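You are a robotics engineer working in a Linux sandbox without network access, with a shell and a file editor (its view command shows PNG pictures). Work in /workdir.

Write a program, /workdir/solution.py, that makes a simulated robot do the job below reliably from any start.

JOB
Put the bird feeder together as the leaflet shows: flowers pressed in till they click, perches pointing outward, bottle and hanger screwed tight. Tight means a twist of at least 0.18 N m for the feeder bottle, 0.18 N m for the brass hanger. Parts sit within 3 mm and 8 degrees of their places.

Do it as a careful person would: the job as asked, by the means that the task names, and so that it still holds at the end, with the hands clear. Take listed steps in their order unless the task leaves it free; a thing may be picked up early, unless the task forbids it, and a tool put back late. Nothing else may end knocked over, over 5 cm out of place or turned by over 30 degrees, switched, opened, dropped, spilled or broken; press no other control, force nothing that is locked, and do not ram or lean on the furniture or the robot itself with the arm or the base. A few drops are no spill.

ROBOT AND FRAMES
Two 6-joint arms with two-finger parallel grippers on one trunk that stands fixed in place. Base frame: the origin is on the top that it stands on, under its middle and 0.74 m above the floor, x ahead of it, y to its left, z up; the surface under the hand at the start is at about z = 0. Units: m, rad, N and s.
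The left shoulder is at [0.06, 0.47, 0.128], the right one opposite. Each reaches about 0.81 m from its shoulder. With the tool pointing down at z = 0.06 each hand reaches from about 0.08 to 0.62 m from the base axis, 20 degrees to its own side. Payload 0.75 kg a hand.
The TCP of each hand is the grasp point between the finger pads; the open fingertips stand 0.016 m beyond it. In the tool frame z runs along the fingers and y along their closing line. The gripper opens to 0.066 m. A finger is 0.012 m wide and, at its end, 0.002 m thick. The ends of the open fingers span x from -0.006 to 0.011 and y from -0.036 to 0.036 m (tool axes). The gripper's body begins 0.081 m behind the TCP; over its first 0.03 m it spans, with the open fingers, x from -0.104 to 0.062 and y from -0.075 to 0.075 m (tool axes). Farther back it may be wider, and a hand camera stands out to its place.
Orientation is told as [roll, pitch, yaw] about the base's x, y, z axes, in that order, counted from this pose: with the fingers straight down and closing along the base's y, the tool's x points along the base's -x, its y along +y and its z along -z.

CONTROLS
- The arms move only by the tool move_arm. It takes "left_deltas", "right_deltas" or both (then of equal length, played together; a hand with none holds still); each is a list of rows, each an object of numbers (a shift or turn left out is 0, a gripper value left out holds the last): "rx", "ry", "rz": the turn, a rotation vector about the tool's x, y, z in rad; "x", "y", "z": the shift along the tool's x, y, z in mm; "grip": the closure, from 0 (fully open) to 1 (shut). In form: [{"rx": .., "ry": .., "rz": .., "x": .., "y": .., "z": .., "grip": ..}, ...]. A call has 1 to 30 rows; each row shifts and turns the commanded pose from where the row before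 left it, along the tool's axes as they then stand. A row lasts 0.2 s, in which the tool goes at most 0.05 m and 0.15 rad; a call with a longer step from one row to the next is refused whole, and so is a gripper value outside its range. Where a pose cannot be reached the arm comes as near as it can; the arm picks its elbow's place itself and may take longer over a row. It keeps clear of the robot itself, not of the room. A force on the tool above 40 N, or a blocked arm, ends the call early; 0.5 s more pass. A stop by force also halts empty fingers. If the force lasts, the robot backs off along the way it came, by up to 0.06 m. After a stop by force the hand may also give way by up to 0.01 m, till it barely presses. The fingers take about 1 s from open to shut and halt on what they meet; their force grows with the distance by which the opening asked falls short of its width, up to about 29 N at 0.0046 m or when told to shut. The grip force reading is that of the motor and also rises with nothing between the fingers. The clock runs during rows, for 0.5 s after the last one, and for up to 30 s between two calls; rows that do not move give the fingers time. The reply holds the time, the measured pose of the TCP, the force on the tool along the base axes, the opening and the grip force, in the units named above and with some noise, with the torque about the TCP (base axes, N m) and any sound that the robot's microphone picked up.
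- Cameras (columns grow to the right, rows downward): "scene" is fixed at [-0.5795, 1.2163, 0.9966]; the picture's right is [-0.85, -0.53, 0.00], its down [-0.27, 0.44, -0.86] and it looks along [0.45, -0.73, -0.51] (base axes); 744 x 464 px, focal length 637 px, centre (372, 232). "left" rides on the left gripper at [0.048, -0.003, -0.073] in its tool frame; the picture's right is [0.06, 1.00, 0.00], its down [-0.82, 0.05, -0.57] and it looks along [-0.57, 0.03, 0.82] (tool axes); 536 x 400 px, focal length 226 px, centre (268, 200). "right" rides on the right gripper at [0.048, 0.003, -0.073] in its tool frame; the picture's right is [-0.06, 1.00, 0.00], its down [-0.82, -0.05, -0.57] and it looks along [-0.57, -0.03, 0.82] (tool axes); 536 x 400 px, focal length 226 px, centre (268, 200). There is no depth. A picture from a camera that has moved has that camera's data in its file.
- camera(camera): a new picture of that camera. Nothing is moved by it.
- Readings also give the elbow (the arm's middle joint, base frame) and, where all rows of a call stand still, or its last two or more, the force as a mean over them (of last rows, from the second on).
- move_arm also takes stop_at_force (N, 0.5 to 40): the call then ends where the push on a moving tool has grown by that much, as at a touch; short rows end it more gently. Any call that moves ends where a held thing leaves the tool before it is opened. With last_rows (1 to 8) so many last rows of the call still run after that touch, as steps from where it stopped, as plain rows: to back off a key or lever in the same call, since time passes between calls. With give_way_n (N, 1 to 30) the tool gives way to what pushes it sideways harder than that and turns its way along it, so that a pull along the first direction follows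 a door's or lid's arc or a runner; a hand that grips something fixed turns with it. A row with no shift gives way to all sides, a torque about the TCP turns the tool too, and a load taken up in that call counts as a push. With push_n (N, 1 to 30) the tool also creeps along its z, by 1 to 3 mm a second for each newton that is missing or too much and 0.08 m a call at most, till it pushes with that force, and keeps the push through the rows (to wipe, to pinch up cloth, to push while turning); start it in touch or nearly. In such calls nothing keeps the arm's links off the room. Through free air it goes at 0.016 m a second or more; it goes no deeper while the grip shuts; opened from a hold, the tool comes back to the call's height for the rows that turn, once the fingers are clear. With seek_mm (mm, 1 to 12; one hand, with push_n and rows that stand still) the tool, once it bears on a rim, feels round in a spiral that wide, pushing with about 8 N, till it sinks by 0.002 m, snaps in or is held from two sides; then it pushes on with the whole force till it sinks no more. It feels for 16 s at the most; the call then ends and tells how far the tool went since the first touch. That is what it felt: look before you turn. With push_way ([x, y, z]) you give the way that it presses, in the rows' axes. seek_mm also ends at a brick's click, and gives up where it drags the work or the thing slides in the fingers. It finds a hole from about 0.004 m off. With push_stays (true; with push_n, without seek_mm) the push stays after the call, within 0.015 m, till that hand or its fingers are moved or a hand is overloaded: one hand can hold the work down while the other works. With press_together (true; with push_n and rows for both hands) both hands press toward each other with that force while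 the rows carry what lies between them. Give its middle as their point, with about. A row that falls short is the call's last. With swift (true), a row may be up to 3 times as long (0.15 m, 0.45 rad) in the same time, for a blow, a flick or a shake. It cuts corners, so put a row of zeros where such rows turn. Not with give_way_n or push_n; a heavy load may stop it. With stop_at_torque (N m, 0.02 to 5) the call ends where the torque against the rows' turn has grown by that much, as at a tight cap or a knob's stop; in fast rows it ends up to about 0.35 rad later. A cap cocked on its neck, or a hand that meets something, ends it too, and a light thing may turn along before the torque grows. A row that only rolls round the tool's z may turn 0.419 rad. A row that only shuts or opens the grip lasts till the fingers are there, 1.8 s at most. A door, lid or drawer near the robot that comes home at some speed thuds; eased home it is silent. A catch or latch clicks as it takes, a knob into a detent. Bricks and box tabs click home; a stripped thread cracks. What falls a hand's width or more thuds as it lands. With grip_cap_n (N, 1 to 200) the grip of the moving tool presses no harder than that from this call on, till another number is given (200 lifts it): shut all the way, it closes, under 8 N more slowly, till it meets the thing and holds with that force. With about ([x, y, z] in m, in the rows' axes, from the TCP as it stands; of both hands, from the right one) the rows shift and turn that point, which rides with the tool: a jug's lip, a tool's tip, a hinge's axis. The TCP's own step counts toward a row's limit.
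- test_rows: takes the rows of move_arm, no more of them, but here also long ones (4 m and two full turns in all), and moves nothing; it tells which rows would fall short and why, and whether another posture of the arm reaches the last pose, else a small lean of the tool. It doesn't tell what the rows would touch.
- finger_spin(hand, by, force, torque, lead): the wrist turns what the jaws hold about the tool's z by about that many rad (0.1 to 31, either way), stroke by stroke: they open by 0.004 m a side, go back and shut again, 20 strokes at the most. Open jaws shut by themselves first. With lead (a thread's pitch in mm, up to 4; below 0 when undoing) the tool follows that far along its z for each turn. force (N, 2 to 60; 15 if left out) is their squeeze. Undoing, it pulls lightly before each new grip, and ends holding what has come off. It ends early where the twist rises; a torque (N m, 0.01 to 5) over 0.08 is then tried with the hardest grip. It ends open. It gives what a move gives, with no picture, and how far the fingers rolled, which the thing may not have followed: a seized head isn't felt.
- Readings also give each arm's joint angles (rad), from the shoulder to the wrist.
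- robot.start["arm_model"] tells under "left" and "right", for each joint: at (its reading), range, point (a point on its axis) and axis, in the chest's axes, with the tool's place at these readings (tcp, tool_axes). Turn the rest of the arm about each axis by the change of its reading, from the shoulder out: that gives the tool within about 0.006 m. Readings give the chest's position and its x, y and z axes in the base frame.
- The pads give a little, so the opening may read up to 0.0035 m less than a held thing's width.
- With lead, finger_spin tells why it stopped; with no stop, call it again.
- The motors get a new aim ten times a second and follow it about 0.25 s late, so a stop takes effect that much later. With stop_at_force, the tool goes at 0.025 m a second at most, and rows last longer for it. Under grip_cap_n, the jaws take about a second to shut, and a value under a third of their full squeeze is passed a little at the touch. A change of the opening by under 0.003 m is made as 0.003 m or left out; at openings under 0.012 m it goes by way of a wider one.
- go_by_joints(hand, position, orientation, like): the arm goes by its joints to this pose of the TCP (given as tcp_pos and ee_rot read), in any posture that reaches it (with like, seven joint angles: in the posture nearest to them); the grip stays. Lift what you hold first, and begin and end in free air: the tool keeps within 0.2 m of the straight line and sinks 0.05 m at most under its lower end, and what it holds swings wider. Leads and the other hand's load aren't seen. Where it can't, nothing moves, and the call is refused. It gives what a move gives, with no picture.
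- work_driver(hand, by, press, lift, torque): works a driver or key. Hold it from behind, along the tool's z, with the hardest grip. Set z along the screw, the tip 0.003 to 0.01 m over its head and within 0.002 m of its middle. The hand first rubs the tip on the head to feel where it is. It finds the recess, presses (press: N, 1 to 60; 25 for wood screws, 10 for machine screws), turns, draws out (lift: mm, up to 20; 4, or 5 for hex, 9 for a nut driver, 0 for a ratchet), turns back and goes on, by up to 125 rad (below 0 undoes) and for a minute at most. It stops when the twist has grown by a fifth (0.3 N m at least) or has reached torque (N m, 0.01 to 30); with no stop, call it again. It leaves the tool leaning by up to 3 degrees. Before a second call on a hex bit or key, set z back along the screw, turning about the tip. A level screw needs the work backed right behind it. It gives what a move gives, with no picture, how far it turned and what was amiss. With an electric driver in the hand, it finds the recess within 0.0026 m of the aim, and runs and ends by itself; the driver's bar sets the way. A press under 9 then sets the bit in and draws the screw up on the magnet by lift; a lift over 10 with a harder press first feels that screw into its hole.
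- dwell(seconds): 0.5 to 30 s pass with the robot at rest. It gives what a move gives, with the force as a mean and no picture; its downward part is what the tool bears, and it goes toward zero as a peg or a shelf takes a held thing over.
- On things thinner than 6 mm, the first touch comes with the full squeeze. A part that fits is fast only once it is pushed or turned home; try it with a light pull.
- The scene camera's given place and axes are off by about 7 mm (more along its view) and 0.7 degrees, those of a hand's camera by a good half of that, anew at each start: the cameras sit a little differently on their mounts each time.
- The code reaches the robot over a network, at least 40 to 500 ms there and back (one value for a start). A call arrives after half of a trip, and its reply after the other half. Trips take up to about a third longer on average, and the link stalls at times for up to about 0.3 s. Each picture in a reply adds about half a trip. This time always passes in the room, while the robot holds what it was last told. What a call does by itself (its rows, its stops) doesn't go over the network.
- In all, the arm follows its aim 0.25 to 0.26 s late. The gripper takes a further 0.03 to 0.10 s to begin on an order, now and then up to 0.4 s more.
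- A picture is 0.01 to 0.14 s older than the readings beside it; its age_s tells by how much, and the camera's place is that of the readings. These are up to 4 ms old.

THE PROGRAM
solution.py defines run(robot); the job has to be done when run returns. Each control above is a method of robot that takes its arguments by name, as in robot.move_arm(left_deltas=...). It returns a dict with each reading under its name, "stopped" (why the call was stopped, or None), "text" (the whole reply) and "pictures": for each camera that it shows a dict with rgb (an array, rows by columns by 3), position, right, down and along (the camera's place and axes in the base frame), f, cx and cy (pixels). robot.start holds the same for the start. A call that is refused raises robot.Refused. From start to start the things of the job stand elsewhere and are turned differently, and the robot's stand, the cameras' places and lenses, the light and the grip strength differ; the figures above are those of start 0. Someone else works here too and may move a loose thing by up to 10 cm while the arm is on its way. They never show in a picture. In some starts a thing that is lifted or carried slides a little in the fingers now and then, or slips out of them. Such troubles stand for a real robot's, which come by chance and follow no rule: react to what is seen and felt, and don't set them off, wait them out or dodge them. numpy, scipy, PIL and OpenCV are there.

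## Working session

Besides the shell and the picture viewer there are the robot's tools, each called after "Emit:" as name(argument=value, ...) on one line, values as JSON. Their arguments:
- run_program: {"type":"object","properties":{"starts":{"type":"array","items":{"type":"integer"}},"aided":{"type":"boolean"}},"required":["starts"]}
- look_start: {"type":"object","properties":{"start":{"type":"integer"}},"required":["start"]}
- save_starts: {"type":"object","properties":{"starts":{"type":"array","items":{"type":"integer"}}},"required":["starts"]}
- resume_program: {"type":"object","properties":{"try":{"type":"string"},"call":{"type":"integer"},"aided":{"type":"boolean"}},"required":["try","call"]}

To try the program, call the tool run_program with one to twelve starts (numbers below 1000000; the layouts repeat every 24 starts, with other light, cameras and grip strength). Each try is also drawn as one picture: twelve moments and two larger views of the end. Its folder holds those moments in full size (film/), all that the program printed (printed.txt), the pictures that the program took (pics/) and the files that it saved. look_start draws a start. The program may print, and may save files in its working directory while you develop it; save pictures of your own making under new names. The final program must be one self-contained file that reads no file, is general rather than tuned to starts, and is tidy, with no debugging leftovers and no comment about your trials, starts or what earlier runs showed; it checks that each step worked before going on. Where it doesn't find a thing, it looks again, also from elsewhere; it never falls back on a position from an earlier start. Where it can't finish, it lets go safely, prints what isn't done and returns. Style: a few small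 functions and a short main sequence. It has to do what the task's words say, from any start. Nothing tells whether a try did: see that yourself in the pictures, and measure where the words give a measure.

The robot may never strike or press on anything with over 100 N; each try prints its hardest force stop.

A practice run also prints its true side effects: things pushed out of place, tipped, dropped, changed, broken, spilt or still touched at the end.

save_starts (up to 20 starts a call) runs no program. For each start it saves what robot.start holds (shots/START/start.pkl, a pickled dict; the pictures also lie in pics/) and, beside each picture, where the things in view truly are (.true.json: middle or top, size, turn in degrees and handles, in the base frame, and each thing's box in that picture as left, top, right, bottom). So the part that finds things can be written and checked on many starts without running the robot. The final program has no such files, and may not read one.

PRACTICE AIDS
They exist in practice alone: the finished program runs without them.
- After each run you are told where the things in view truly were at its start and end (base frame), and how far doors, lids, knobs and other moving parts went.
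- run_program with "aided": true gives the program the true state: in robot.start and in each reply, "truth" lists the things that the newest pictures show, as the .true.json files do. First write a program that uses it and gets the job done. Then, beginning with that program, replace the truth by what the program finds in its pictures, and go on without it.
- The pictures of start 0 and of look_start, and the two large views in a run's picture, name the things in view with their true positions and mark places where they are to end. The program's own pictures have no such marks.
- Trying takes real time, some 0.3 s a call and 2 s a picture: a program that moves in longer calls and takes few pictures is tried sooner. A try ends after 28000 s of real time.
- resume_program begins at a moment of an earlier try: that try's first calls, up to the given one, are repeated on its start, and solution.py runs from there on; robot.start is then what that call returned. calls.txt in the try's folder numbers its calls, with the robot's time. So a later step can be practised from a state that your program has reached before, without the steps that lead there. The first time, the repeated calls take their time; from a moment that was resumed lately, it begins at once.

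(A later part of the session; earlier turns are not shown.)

View /workdir/v.png

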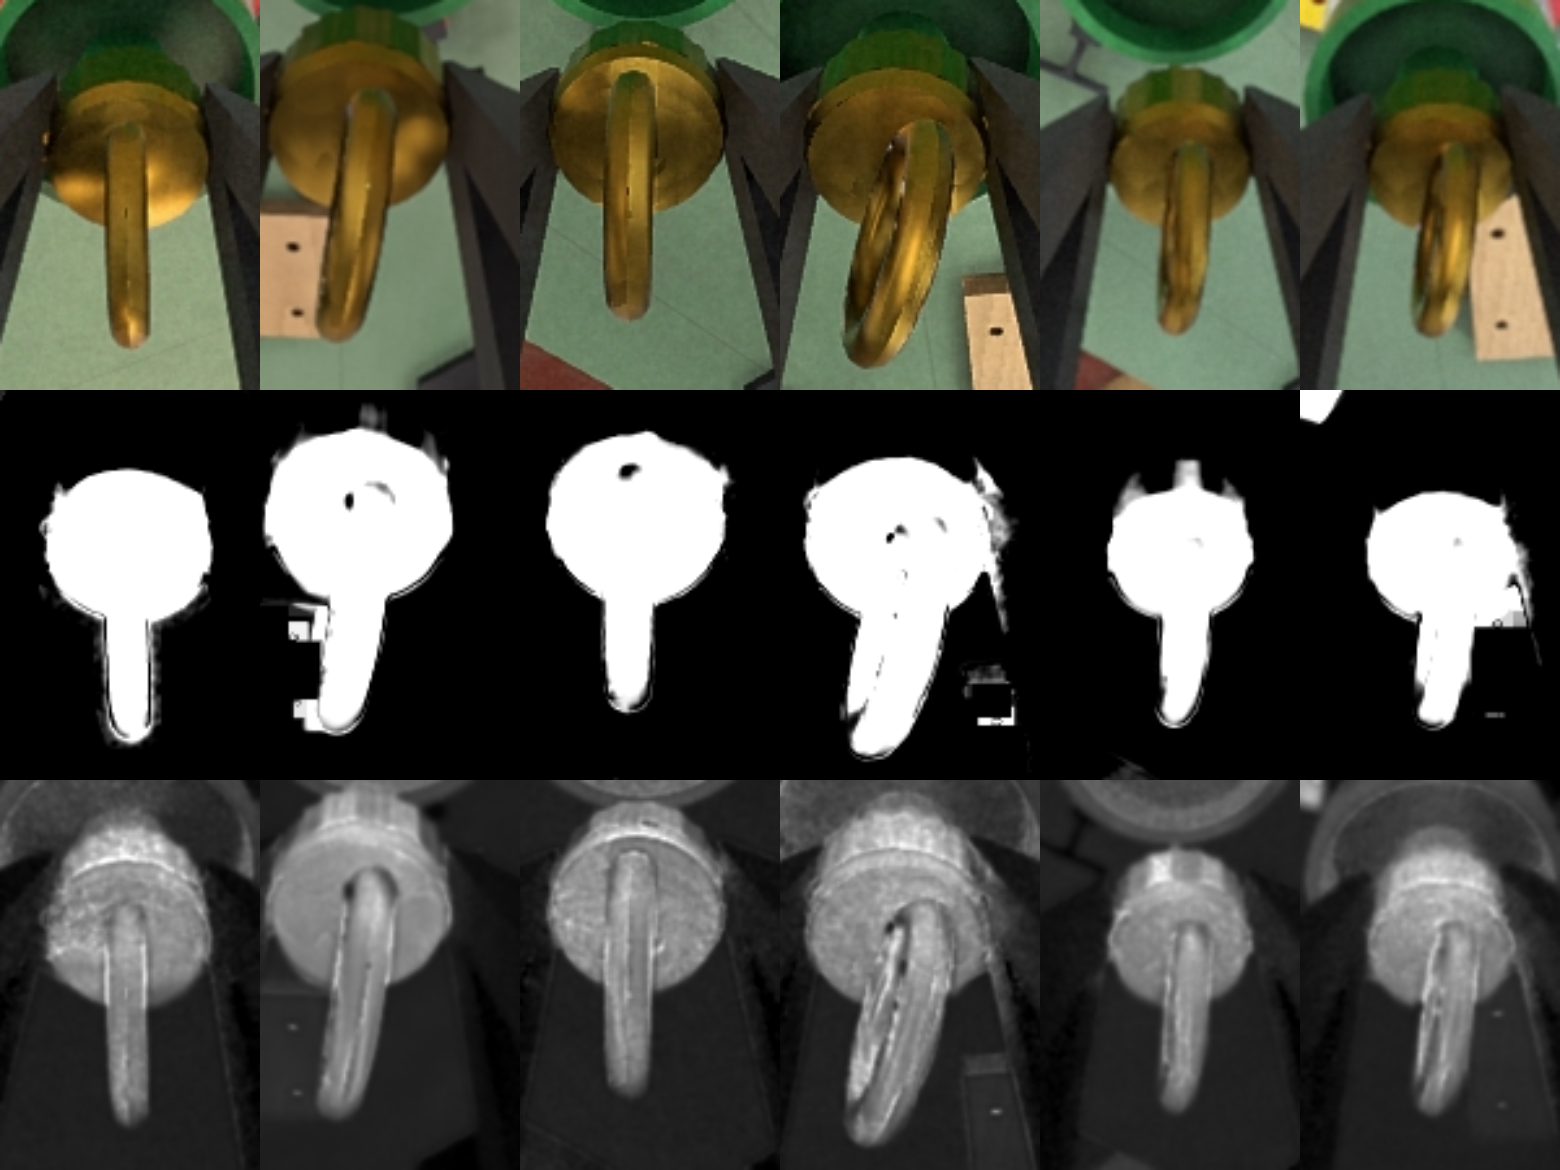

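```bash
cd /workdir; wc -l src/*; cat src/i_fit.py
```

```text
  103 src/a_geom.py
  254 src/b_arm.py
  215 src/c_vision.py
  141 src/d_parts.py
  317 src/e_world.py
  218 src/f_look.py
  101 src/g_plan.py
  175 src/h_handle.py
  267 src/i_fit.py
  163 src/j_job.py
 1954 total
# ---------------------------------------------------------------- putting parts on the dish

NEAR_BY = pose(MM * np.array([(0, 0, 0), (0, 0, 0), (1.2, 0, 0), (-0.6, 1, 0), (-0.6, -1, 0)]))
PITCH = {BOTTLE: 3 * MM, HANGER: 1.25 * MM}
STARTED = {BOTTLE: 7 * MM, HANGER: 4 * MM}      # how far from its seat it is after its first turn
CLUTCH = {BOTTLE: 20, HANGER: 200}              # a squeeze that slips before the thread strips
STROKE = 2.8            # the wrist rolls between plus and minus this angle
TIGHT = 0.26            # the twist to reach: 0.18 N m, the wrist's own friction and a margin
SEATED = (1.5 * MM, 1.5 * MM, 4 * MM, 2 * DEG, 2 * DEG, 4 * DEG)


def lower(world, arm, seat, inside=np.inf):
    """Let the held part sink toward its seat; gives the height over it at which it is held up.

    It is stirred where that is more than `inside`.
    """
    for radius in (0, 4 * MM, 6 * MM):
        if radius:
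            arm.stir(radius)
        height = arm.sink((arm.tool @ arm.held.T - world.dish.T @ seat)[2, 3])
        say('lower', (inv(world.dish.T @ seat) @ arm.tool @ arm.held.T)[:3, 3] * 1000, arm.reply[arm.name + '_ft_force'], radius)
        if height < inside or not arm.aim_known:
            break
    return height


def height_over(world, arm, seat, leeway=3.5 * MM):
    """How far a picture shows the held part to be above its seat; endless if it is not over it."""
    if dish := world.see_dish(see_held(arm)):
        world.dish.T = dish.T
    off = inv(world.dish.T @ seat) @ arm.held.part.T
    say('over', off[:3, 3] * 1000, rotvec(off) / DEG)
    return off[2, 3] if arm.held.seen and norm(off[:2, 3]) < leeway else np.inf


def press(arm, over, forces):
    """Bear down harder and harder, keeping over a tool pose; True once something has clicked."""
    for force in forces:
        if "snap" not in arm.heard:
            arm.bear(force, over)
            say('bear', force, (arm.tool - over)[:3, 3] @ (over @ turned(Y, np.pi))[:3, :3] * 1000, arm.reply[arm.name + '_ft_force'])
    arm.bear(0)
    return "snap" in arm.heard


def press_on_top(world, seat, forces):
    """Press a part that stands on the dish home with the fingertips; True if it clicks."""
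    arm, T, _ = reach_for(world, [(world.dish.T @ seat)[:3, 3]])
    arm.heard = ""
    arm.settle(raised(T, 0.012), tries=3)
    held_up = arm.sink(0.022) > 2 * MM
    say('on top', arm.name, round(180 - tilt(T) / DEG), (arm.tool - T)[:3, 3] * 1000, held_up)
    clicked = press(arm, T, forces if held_up else ())
    arm.glide(arm.tool @ BACKED_OFF)
    return clicked


def press_in(world, arm, seat):
    """Press the held flower into its port till it clicks, if need be from above after letting go."""
    arm.heard = ""
    for near in NEAR_BY:
        line_up(world, arm, seat @ near, 0.014)
        height = lower(world, arm, seat, 7.2 * MM)
        if height < 7.5 * MM or "snap" in arm.heard:
            break
        arm.glide(raised(arm.tool, 0.012))
    else:
        raise Setback("the flower does not find its port")
    if press(arm, world.dish.T @ seat @ inv(arm.held.T), (14, 19, 24)):
        return
    if min(height_over(world, arm, seat, 6 * MM), height) < 5.5 * MM:
        release(arm)
        if press_on_top(world, seat, (16, 23, 30)):
            return
    raise Setback("the flower does not click in")


def set_in(world, arm, seat, rim, enough, aside=0.0):
    """Set the held part into or over its mate, whose rim it meets at a height above its seat."""
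    for near in NEAR_BY:
        line_up(world, arm, seat @ near, rim + 0.005, aside)
        if lower(world, arm, seat, enough) < rim - 0.005:
            arm.bear(0)
            if height_over(world, arm, seat) < enough:
                return
        arm.glide(raised(world.dish.T @ seat, rim + 0.008) @ inv(arm.held.T), 0.006)
    raise Setback(f"the {arm.held.part.kind.name} does not go down to its seat")


def slip_on(world, arm, seat):
    """Slip the held seal over the neck. If it sticks there, push it down with both fingertips."""
    set_in(world, arm, seat, 0.019, 0.014)
    release(arm)
    for _ in range(3):
        offset = seat_offset(world, arm.picture(), SEAL, seat)
        if offset is not None and offset[2] < 2.5 * MM:
            return
        arm.grip(0.038)
        arm.roll(arm.aim[5] - np.copysign(np.pi / 2, arm.aim[5]))
        down = over_axis(world, arm, 0.05)
        arm.glide(raised(down, 0.028))
        arm.settle(raised(down, 0.028), tries=3)
        arm.sink(0.028)
        st(arm, 'on seal')
        arm.bear(14, down)
        st(arm, 'on seal')
        arm.bear(0)
        arm.glide(raised(down, 0.035))
        arm.grip(WIDEST)


def start_thread(world, arm, seat, aside=0.0):
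    """Set the held part on its thread and give it a first turn about its own axis."""
    kind = arm.held.part.kind
    seat = raised(seat, -STARTED[kind])
    seat = seat @ turned(Z, arm.inverse(world.dish.T @ seat @ inv(arm.held.T))[0][5] + STROKE)
    for nth, near in enumerate([*NEAR_BY, *NEAR_BY[:2]]):
        line_up(world, arm, seat @ near, 0.015, aside)
        if tilt(arm.tool) < 172 * DEG:
            break
        lower(world, arm, seat)
        arm.bear(8)
        part, start, before = arm.tool @ arm.held.T, arm.aim, arm.tool[2, 3]
        st(arm, 'borne')
        say('borne height', (part - world.dish.T @ seat)[2, 3] * 1000)
        if nth < 4 and (part - world.dish.T @ seat)[2, 3] > STARTED[kind] + PITCH[kind] + 0.7 * MM:
            arm.glide(raised(arm.tool, 0.012), 0.003)       # on the thread's tip it might keel over
            continue
        turns = turned(Z, -np.linspace(0, STROKE - arm.aim[5], 41)[1:])
        aims = start + arm.inverse(part @ turns @ inv(arm.held.T))[0] - arm.q
        arm.play(aims)
        st(arm, 'first turn')
        sunk, twist = before - arm.tool[2, 3], arm.twist
        taken = height_over(world, arm, seat) < 0.008 or sunk > 0.6 * PITCH[kind]
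        upright = arm.held.seen and tilt(arm.held.part.T) < 12 * DEG
        if taken and upright and twist < 0.2:
            arm.bear(0)
            return
        arm.play([*aims[::-1], start])
        arm.glide(raised(arm.tool, 0.012), 0.003)
        if not upright:
            break
    raise Setback(f"the thread of the {kind.name} does not take")


def over_axis(world, arm, height):
    """The upright tool pose at a height on the feeder's axis, with the wrist rolled as it is."""
    q = arm.inverse(world.dish.T @ pose(height * Z) @ DOWN)[0]
    return arm.forward(np.r_[q[:5], np.clip(arm.q[5], -STROKE, STROKE)])


def regrip(world, arm, kind, height):
    """Centre the open hand on the feeder's axis, roll the wrist back and grip."""
    watch_dish(world, arm.picture())
    goal = over_axis(world, arm, height)
    if arm.miss(goal) > 0.012:
        arm.settle(raised(goal, (arm.tool - goal)[2, 3]), tries=3)
    arm.glide(goal, 0.008)
    arm.settle(goal, tries=3)
    say('regrip miss', (inv(goal) @ arm.tool)[:3, 3] * 1000)
    if arm.miss(goal) > 0.005:
        raise Setback(f"the hand cannot be centred on the {kind.name}")
    arm.roll(-STROKE)
    arm.grip(0, CLUTCH[kind])
    st(arm, 'regripped')
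    if not arm.aim_known or abs(arm.opening - kind.grasps[0].width) > 0.005:
        raise Setback(f"the {kind.name} was not gripped as meant")


def stroke(arm):
    """Turn the gripped part forward while bearing down on it; False once it resists."""
    arm.bear(10)
    for angle in np.linspace(arm.aim[5], STROKE - 0.3, 6)[1:]:
        arm.roll(angle)
        st(arm, 'stroke')
        if arm.twist > 0.17:
            return False
    return True


def tighten(arm):
    """Turn on by small steps till it is tight; gives the mean twist of the last two readings."""
    twists = [arm.twist] * 2
    for step in range(5):
        if np.mean(twists[-2:]) > TIGHT + 0.06 * (step == 0):
            break
        arm.roll(min(arm.aim[5] + max(TIGHT + 0.14 - arm.twist, 0.05) * (0.1 + 0.05 * step), 2.9))
        twists.append(arm.twist)
        st(arm, 'tighten')
    return np.mean(twists[-2:])


def screw_tight(world, kind, seat):
    """Screw the last part down to its seat, stroke by stroke, and tighten it."""
    def height():
        return (world.fitted[-1][1] @ grasp.T)[2, 3]

    grasp = kind.grasps[0]
    arm = min(world.arms, key=lambda arm: norm(world.dish.place - arm.base[:3, 3])
              + 0.05 * arm.miss(over_axis(world, arm, height())))
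    arm.grip(grasp.opening)
    travel(world, arm, over_axis(world, arm, height() + 0.04))
    try:
        for _ in range(12):
            regrip(world, arm, kind, height())
            free = stroke(arm)
            left = (world.fitted[-1][1] - seat)[2, 3] - 0.85 * PITCH[kind]
            world.fitted[-1] = kind, raised(seat, max(left, 0) * free)
            twist = 0 if free else tighten(arm)
            arm.bear(0)
            if twist > TIGHT:
                print(f"The {kind.name} is tight, at a twist of {twist:.2f} N m.")
                return
            arm.grip(grasp.opening)
    finally:
        release(arm, grasp.opening)
    raise Trouble(f"the {kind.name} does not get tight")


def seat_offset(world, picture, kind, seat):
    """How far a picture shows a fitted part to be beside and above its seat; None if unclear."""
    dish = world.see_dish(picture)
    if not dish:
        return None
    world.dish.T, T = dish.T, dish.T @ seat
    picture = picture.without([part.body for part in world.feeder()
                               if kind is PERCH and part.kind in (BOTTLE, MOAT)])
    fit = Fit(picture, kind, T, SEATED, 8, T)
    colour = colour_within(picture, kind, T)
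    say('in place', kind.name, (inv(T) @ fit.T)[:3, 3] * 1000, rotvec(inv(T) @ fit.T) / DEG, round(fit.quality, 2), round(fit.support), 'colour', len(colour) and colour.mean().round(2), 'dish', round(dish.quality, 2))
    if fit.quality > 0.35 and fit.support > 15:
        return np.maximum((fit.T - T)[:3, 3], (-1, -1, 0))
    return np.full(3, np.inf) if len(colour) > 50 and colour.mean() < 0.25 else None


def review(world, picture, entry):
    """Count a fitted part as loose again if pictures from several sides speak against it.

    A perch neither clicks nor binds, so it must be seen on its seat. Gives its height over that.
    """
    kind, seat = entry
    against = 0
    for nth in range(6):
        if nth:
            picture = look_at(world, apply(world.dish.T @ seat, kind.centre), 0.2, nth - 1)
        offset = seat_offset(world, picture, kind, seat)
        if offset is not None and norm(offset) < 4 * MM:
            return offset[2]
        against += offset is not None
        if against == 4:
            break
    if kind is PERCH or against >= 2:
        world.fitted = [other for other in world.fitted if other is not entry]
        world.loose.append(Part(kind, world.dish.T @ seat))
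        raise Setback(f"a {kind.name} did not stay in its place")
    return 0


def check_perches(world):
    """Look at the perches, which only rest in their sockets, and push down any that sits high."""
    perches = [entry for entry in world.fitted if entry[0] is PERCH]
    picture = find_dish(world)
    high = [entry for entry in perches if review(world, picture, entry) > 0.9 * MM]
    for entry in high:
        with contextlib.suppress(Blocked):
            press_on_top(world, entry[1], [8])
        review(world, find_dish(world), entry)
```

```bash
cd /workdir; cat src/h_handle.py; cat src/j_job.py
```

```text
# ---------------------------------------------------------------- picking and placing

SLID = (0.7 * MM, 1.5 * MM, 3 * MM, 0.5 * DEG, 0.5 * DEG, 3 * DEG)
SWUNG = (3 * MM, 1.5 * MM, 3 * MM, 2 * DEG, 10 * DEG, 3 * DEG)
WRENCHED = np.array([pose(PAD - slide * MM * Z, np.radians([0, swing, roll])) @ pose(-PAD)
                     for slide in (0, 7) for swing in (-30, 0, 30) for roll in (-25, 0, 25)])


class Held:
    """A part in a hand, with its pose in the tool's axes and the opening at which it is held."""

    def __init__(self, part, T, width):
        self.part, self.T, self.width = part, T, width
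        self.origin, self.seen = part.T, True


def pick(world, arm, part, grasp):
    """Grip a part on the table, after a last look at it."""
    arm.grip(grasp.opening)
    travel(world, arm, part.T @ grasp.T @ BACKED_OFF)
    planned, picture = part.place, arm.picture()
    fit = Fit(picture, part.kind, part.T, ON_TABLE, 18)
    seen = fit.quality > 0.5 or merit(fit, part.kind)
    if not seen or norm(apply(fit.T, part.kind.centre) - planned) > 0.012:
        world.renew([picture], part)
        raise Setback(f"the {part.kind.name} is not where it was")
    part.T = fit.T
    goal = part.T @ grasp.T
    if arm.glide(goal @ pose(-0.016 * Z), 0.008):
        arm.settle(goal @ pose(-0.016 * Z), 1.5 * MM, 2 * MM, 3)
    if arm.aim_known and arm.glide(goal, 0.005):
        arm.settle(goal, 2 * MM, 1.2 * MM, 2)
    in_hand = inv(arm.tool) @ part.T
    in_hand[1, 3] -= (in_hand @ grasp.T)[1, 3]
    if arm.aim_known and arm.miss(goal) < 0.007:
        arm.grip(0, part.kind.squeeze)
    say('pick', part.kind.name, arm.name, 'miss', (inv(goal) @ arm.tool)[:3, 3] * 1000, 'q', round(fit.quality, 2), 'open', arm.opening, arm.reply[arm.name + '_grasp_force'])
    if not -0.004 < arm.opening - grasp.width < 0.003:
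        release(arm, grasp.opening)
        raise Setback(f"the {part.kind.name} was not gripped as meant")
    arm.held = Held(part, in_hand, arm.opening)
    lift_off(world, arm)


def lift_off(world, arm):
    """Lift the held part. If it lies against something, it is first drawn away from that."""
    shifts = pose(np.vstack([np.zeros(3), 0.012 * turned(Z, around(16))[:, :3, 0]]))
    points = apply(shifts @ arm.tool, riding_points(arm))
    close = (world.relief(8, arm.held.part).under(points) > points[..., 2].clip(0) + 0.004).sum(1)
    say('close', close[0], close.min())
    if close[0] > 3 * close.min() + 6:
        arm.glide(raised(shifts[close.argmin()] @ arm.tool, 0.002), 0.003)
        arm.held.origin = shifts[close.argmin()] @ arm.held.origin
    arm.glide(raised(arm.tool, 0.015), 0.005)


def release(arm, opening=None):
    """Open the fingers and draw them back."""
    arm.held = None
    arm.grip(opening or min(arm.opening + 2 * GAP, WIDEST))
    arm.glide(arm.tool @ BACKED_OFF)


def see_held(arm):
    """A picture, from which the held part's pose in the fingers is renewed."""
    def fitted(T, spread):
        return Fit(picture, kind, picture.tool @ T, spread, 18, picture.tool @ pose(PAD))

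    held, picture = arm.held, arm.picture()
    kind = held.part.kind
    fit = slid = fitted(held.T, SLID)
    if slid.quality < 0.6 and kind is not FLOWER:       # a flower's swing does not show
        guesses = WRENCHED @ held.T if slid.quality < 0.3 else [held.T]
        swung = max((fitted(T, SWUNG) for T in guesses), key=lambda fit: fit.support)
        if swung.quality > 0.4 and swung.support > 1.13 * slid.support:
            fit = swung
    say('held', kind.name, (change := inv(pose(PAD)) @ inv(picture.tool) @ fit.T @ inv(held.T) @ pose(PAD))[:3, 3] * 1000, rotvec(change) / DEG, 'q', round(fit.quality, 2), round(slid.support), round(fit.support), 'open', arm.opening)
    held.seen = fit.quality > 0.27
    if held.seen:
        held.T = inv(picture.tool) @ fit.T
    held.part.T = picture.tool @ held.T
    return picture


def put_down(world, arm, T):
    """Stand the held part on the table at a pose."""
    part = arm.held.part
    travel(world, arm, raised(T, 0.02) @ inv(arm.held.T))
    see_held(arm)
    arm.glide(raised(T, 0.008) @ inv(arm.held.T), 0.006)
    arm.glide(raised(T, -0.002) @ inv(arm.held.T), 0.003)
    say('put', (inv(T) @ arm.tool @ arm.held.T)[:3, 3] * 1000, arm.reply[arm.name + '_ft_force'])
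    part.T = T
    release(arm)


def reach_for(world, places, shifts=np.zeros((1, 3)), merits=np.zeros(1)):
    """Hold the closed fingertips over the first of some places that they can get at.

    Gives the arm, the tool's pose at the touch and the best of some shifts to make from there.
    """
    for place in places:
        spot, mark = np.r_[place[:2], world.relief(2).under(place)], Part(SPOT, None)
        costs = (effort(world, mark, pose([spot])) + effort(world, mark, pose(spot + shifts))
                 - merits[:, None, None, None])
        if costs.min() < np.inf:
            break
    else:
        raise Blocked("the fingertips cannot get at a part")
    i, s, j, k = np.unravel_index(costs.argmin(), costs.shape)
    arm, T = world.arms[j], pose(spot) @ SPOT.spins[s] @ SPOT.grasps[k].T
    arm.grip(0)
    travel(world, arm, raised(T, 0.012))
    return arm, T, shifts[i]


def drag(world, part):
    """Draw a part that cannot be gripped toward open ground, under the closed fingertips."""
    ways = turned(Z, around(16))[:, :3, 0]
    room = world.relief(0, part).room(part.place + np.multiply.outer((0.02, 0.04, 0.06), ways))
    places = [part.place] + [apply(part.T, piece.mean(0)) for piece in part.kind.pieces[:4]]
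    arm, T, shift = reach_for(world, places, 0.06 * ways, 60 * np.minimum(room, 0.05).sum(0))
    arm.sink(T[2, 3] - 0.006)
    path = arm.inverse(pose(np.linspace(0, shift, 9)[1:] - 0.003 * Z) @ arm.tool)[0]
    arm.play(arm.aims(path))
    arm.glide(raised(arm.tool, 0.03))
    say('dragged', part.kind.name, T[:3, 3] * 1000, shift, arm.name)


def take(world, part, goals, fitting, moves=0):
    """Pick a part up for its next move toward some goals; gives what plan() does, less the grasp."""
    try:
        if sum(norm(T[:3, 3] - part.place) < 0.07 for T in world.mishaps) > 3:
            world.mishaps = []
            raise Blocked(f"the {part.kind.name} cannot be gripped where it lies")
        arm, grasp, T, goal = plan(world, part, goals, fitting, REGRASP * (1 + moves / 2))
    except Blocked:
        if part is not world.dish:
            drag(world, part)
        raise
    say('plan', part.kind.name, part.place * 1000, round(tilt(part.T) / DEG), arm.name, 'tilts', round(180 - tilt(part.T @ grasp.T) / DEG), round(180 - tilt(T @ grasp.T) / DEG), goal, T[:3, 3] * 1000)
    world.attempt = [part.T @ grasp.T]
    pick(world, arm, part, grasp)
    world.attempt = [T @ grasp.T]
    return arm, T, goal


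def watch_dish(world, picture):
    """Renew the dish's pose from a picture that must show it."""
    fit = world.see_dish(picture)
    if not fit:
        raise Setback("the dish is not where it was")
    say('dish', (inv(world.dish.T) @ fit.T)[:3, 3] * 1000, rotvec(inv(world.dish.T) @ fit.T) / DEG, round(fit.quality, 2), round(fit.support))
    world.dish.T = fit.T


def line_up(world, arm, seat, height, aside=0.0):
    """Hold the part at a height over its seat, after a look from a little higher and aside."""
    def goal():
        return world.dish.T @ raised(seat, height) @ inv(arm.held.T)

    for _ in range(3):
        toward_camera = goal()[:3, 0] * (1, 1, 0)
        travel(world, arm, pose(0.006 * Z - aside * toward_camera / norm(toward_camera)) @ goal())
        watch_dish(world, see_held(arm))
        if not arm.held.seen:
            break
        if arm.miss(goal()) < 0.015 + aside:
            arm.glide(goal(), 0.004 + aside / 8)
            arm.settle(goal(), 0.7 * MM)
            say('lined', (inv(goal() @ arm.held.T) @ arm.tool @ arm.held.T)[:3, 3] * 1000)
            return
    raise Setback(f"the {arm.held.part.kind.name} could not be lined up")


# ---------------------------------------------------------------- the job

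SEATS = {       # in the leaflet's order; threaded parts as they sit after their first turn
    FLOWER: raised(PORTS, 26.5 * MM),
    PERCH: SOCKETS @ pose((0.6 * MM, 0, 10.7 * MM)),
    SEAL: pose([25 * MM * Z]),
    BOTTLE: pose([(32.5 * MM + STARTED[BOTTLE]) * Z]),
    MOAT: pose([158.8 * MM * Z]),
    HANGER: pose((180 * MM + STARTED[HANGER]) * Z, np.outer(around(12), Z)),
}
FASTEN = {
    FLOWER: press_in,
    PERCH: functools.partial(set_in, rim=0.014, enough=0.0065),
    SEAL: slip_on,
    BOTTLE: start_thread,
    MOAT: functools.partial(set_in, rim=0.031, enough=0.008, aside=0.042),
    HANGER: functools.partial(start_thread, aside=0.03),
}


def move(world, part, goals):
    """Move a part on the table toward one of some poses."""
    arm, T, _ = take(world, part, goals, False)
    put_down(world, arm, T)


def put_aside(world, part):
    if part := inspect(world, part):
        move(world, part, put_downs(world, part, [part.T]))


def position_dish(world):
    """Bring the dish to where both arms can work on it, clearing that place first."""
    for _ in range(10):
        world.site, in_the_way = choose_site(world)
        say('site', world.site * 1000, [p.kind.name for p in in_the_way])
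        if in_the_way:
            put_aside(world, in_the_way[0])
            continue
        world.update([find_dish(world)])
        if norm((world.dish.place - world.site)[:2]) < 0.01:
            return
        move(world, world.dish, pose(world.site) @ turned(Z, around(12)))
    raise Setback("the dish could not be brought within reach")


def fetch(world, kind):
    """Take a part of a kind in a grip that serves to fit it; gives the arm and the seat."""
    taken = [T[:3, 3] for fitted, T in world.fitted if fitted is kind]
    seats = np.array([T for T in SEATS[kind] if all(norm(T[:3, 3] - place) > 0.01 for place in taken)])
    for moves in range(6):
        part = find(world, kind)
        arm, T, goal = take(world, part, world.dish.T @ seats, True, moves)
        if goal is not None:
            return arm, inv(world.dish.T) @ T
        put_down(world, arm, T)
    raise Setback(f"the {kind.name} could not be got into the right grip")


def mount(world, kind):
    """Add one part of a kind to the feeder."""
    place = world.dish.place
    astray = norm((place - world.site)[:2]) > 0.025 or reaches(world, place).min() > 0.502
    if astray and world.lacks(BOTTLE):
        position_dish(world)
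    arm, seat = fetch(world, kind)
    part = arm.held.part
    FASTEN[kind](world, arm, seat)
    if kind is HANGER:
        seat = seat @ turned(Z, np.arctan2(*(inv(world.dish.T @ seat) @ part.T)[1::-1, 0]))
    if arm.held:
        release(arm)
    world.loose.remove(part)
    world.fitted.append((kind, seat))
    review(world, arm.picture(), world.fitted[-1])
    print(f"{kind.name.capitalize()} {kind.count - world.lacks(kind)} of {kind.count} is on.")


def free_hands(world):
    """Put down what is held, as near as may be to where it was taken from."""
    for j, arm in enumerate(world.arms):
        if held := arm.held:
            spots = np.concatenate([[held.origin], put_downs(world, held.part, [held.origin])])
            costs = effort(world, held.part, spots, [Grasp(inv(held.T), held.width, 0, False)])[..., j, 0]
            costs += 10 * norm((spots - held.origin)[:, :3, 3:], axis=1)
            i, s = np.unravel_index(costs.argmin(), costs.shape)
            say('free hands', i, s, costs[i, s], costs[0, 0], spots[i][:3, 3] * 1000)
            put_down(world, arm, spots[i] @ held.part.kind.spins[s])


def recover(world):
    """Free the hands, and find the dish and any part that has got lost."""
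    free_hands(world)
    picture = find_dish(world)
    world.loose = [part for part in world.loose if part.support]
    world.update([picture])
    find_missing(world)


def persist(world, step, *args):
    """Do a step, with some more tries after setbacks."""
    world.mishaps = []
    for world.setbacks in range(10):
        world.attempt = []
        try:
            if world.setbacks and step is not survey:
                recover(world)
            return step(world, *args)
        except Setback as setback:
            print("Setback:", setback)
            say('SETBACK', setback)
            world.mishaps += world.attempt
    raise Trouble("there were too many setbacks")


def assemble(world):
    """Add the parts in the leaflet's order, going back for any that has come off."""
    for _ in range(20):
        kind = next(filter(world.lacks, SEATS), None)
        if not kind:
            return
        checkpoint(kind.name + str(kind.count - world.lacks(kind)), world)
        persist(world, mount, kind)
        if kind in PITCH:
            world.slack = kind
            persist(world, screw_tight, kind, raised(world.fitted[-1][1], -STARTED[kind]))
            world.slack = None
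        if kind in (PERCH, BOTTLE, HANGER) and not world.lacks(kind):
            persist(world, check_perches)
    raise Trouble("parts keep coming off")


def left_undone(world):
    steps = [f"tightening the {world.slack.name}"] if world.slack else []
    steps += [f"fitting {world.lacks(kind)} x {kind.name}" for kind in SEATS if world.lacks(kind)]
    return ", ".join(steps) or "the last check of the perches"


def withdraw(world):
    """Let go safely and take both hands clear."""
    for _ in range(3):
        try:
            free_hands(world)
            for arm in sorted(world.arms, key=lambda arm: arm.miss(arm.home), reverse=True):
                go(world, arm, arm.home)
            return
        except (Trouble, world.robot.Refused) as trouble:
            print("While withdrawing:", trouble)


def run(robot):
    world = World(robot)
    try:
        for arm in world.arms:
            arm.jump(arm.inverse(arm.home)[0])
        persist(world, survey)
        persist(world, position_dish)
        assemble(world)
        print("The feeder is put together.")
    except Exception as trouble:        # whatever stops the job, the hands let go safely
        print(f"Stopped: {trouble}. Not done: {left_undone(world)}.")
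        say('TROUBLE', trouble, __import__('traceback').format_exc())
    withdraw(world)
```

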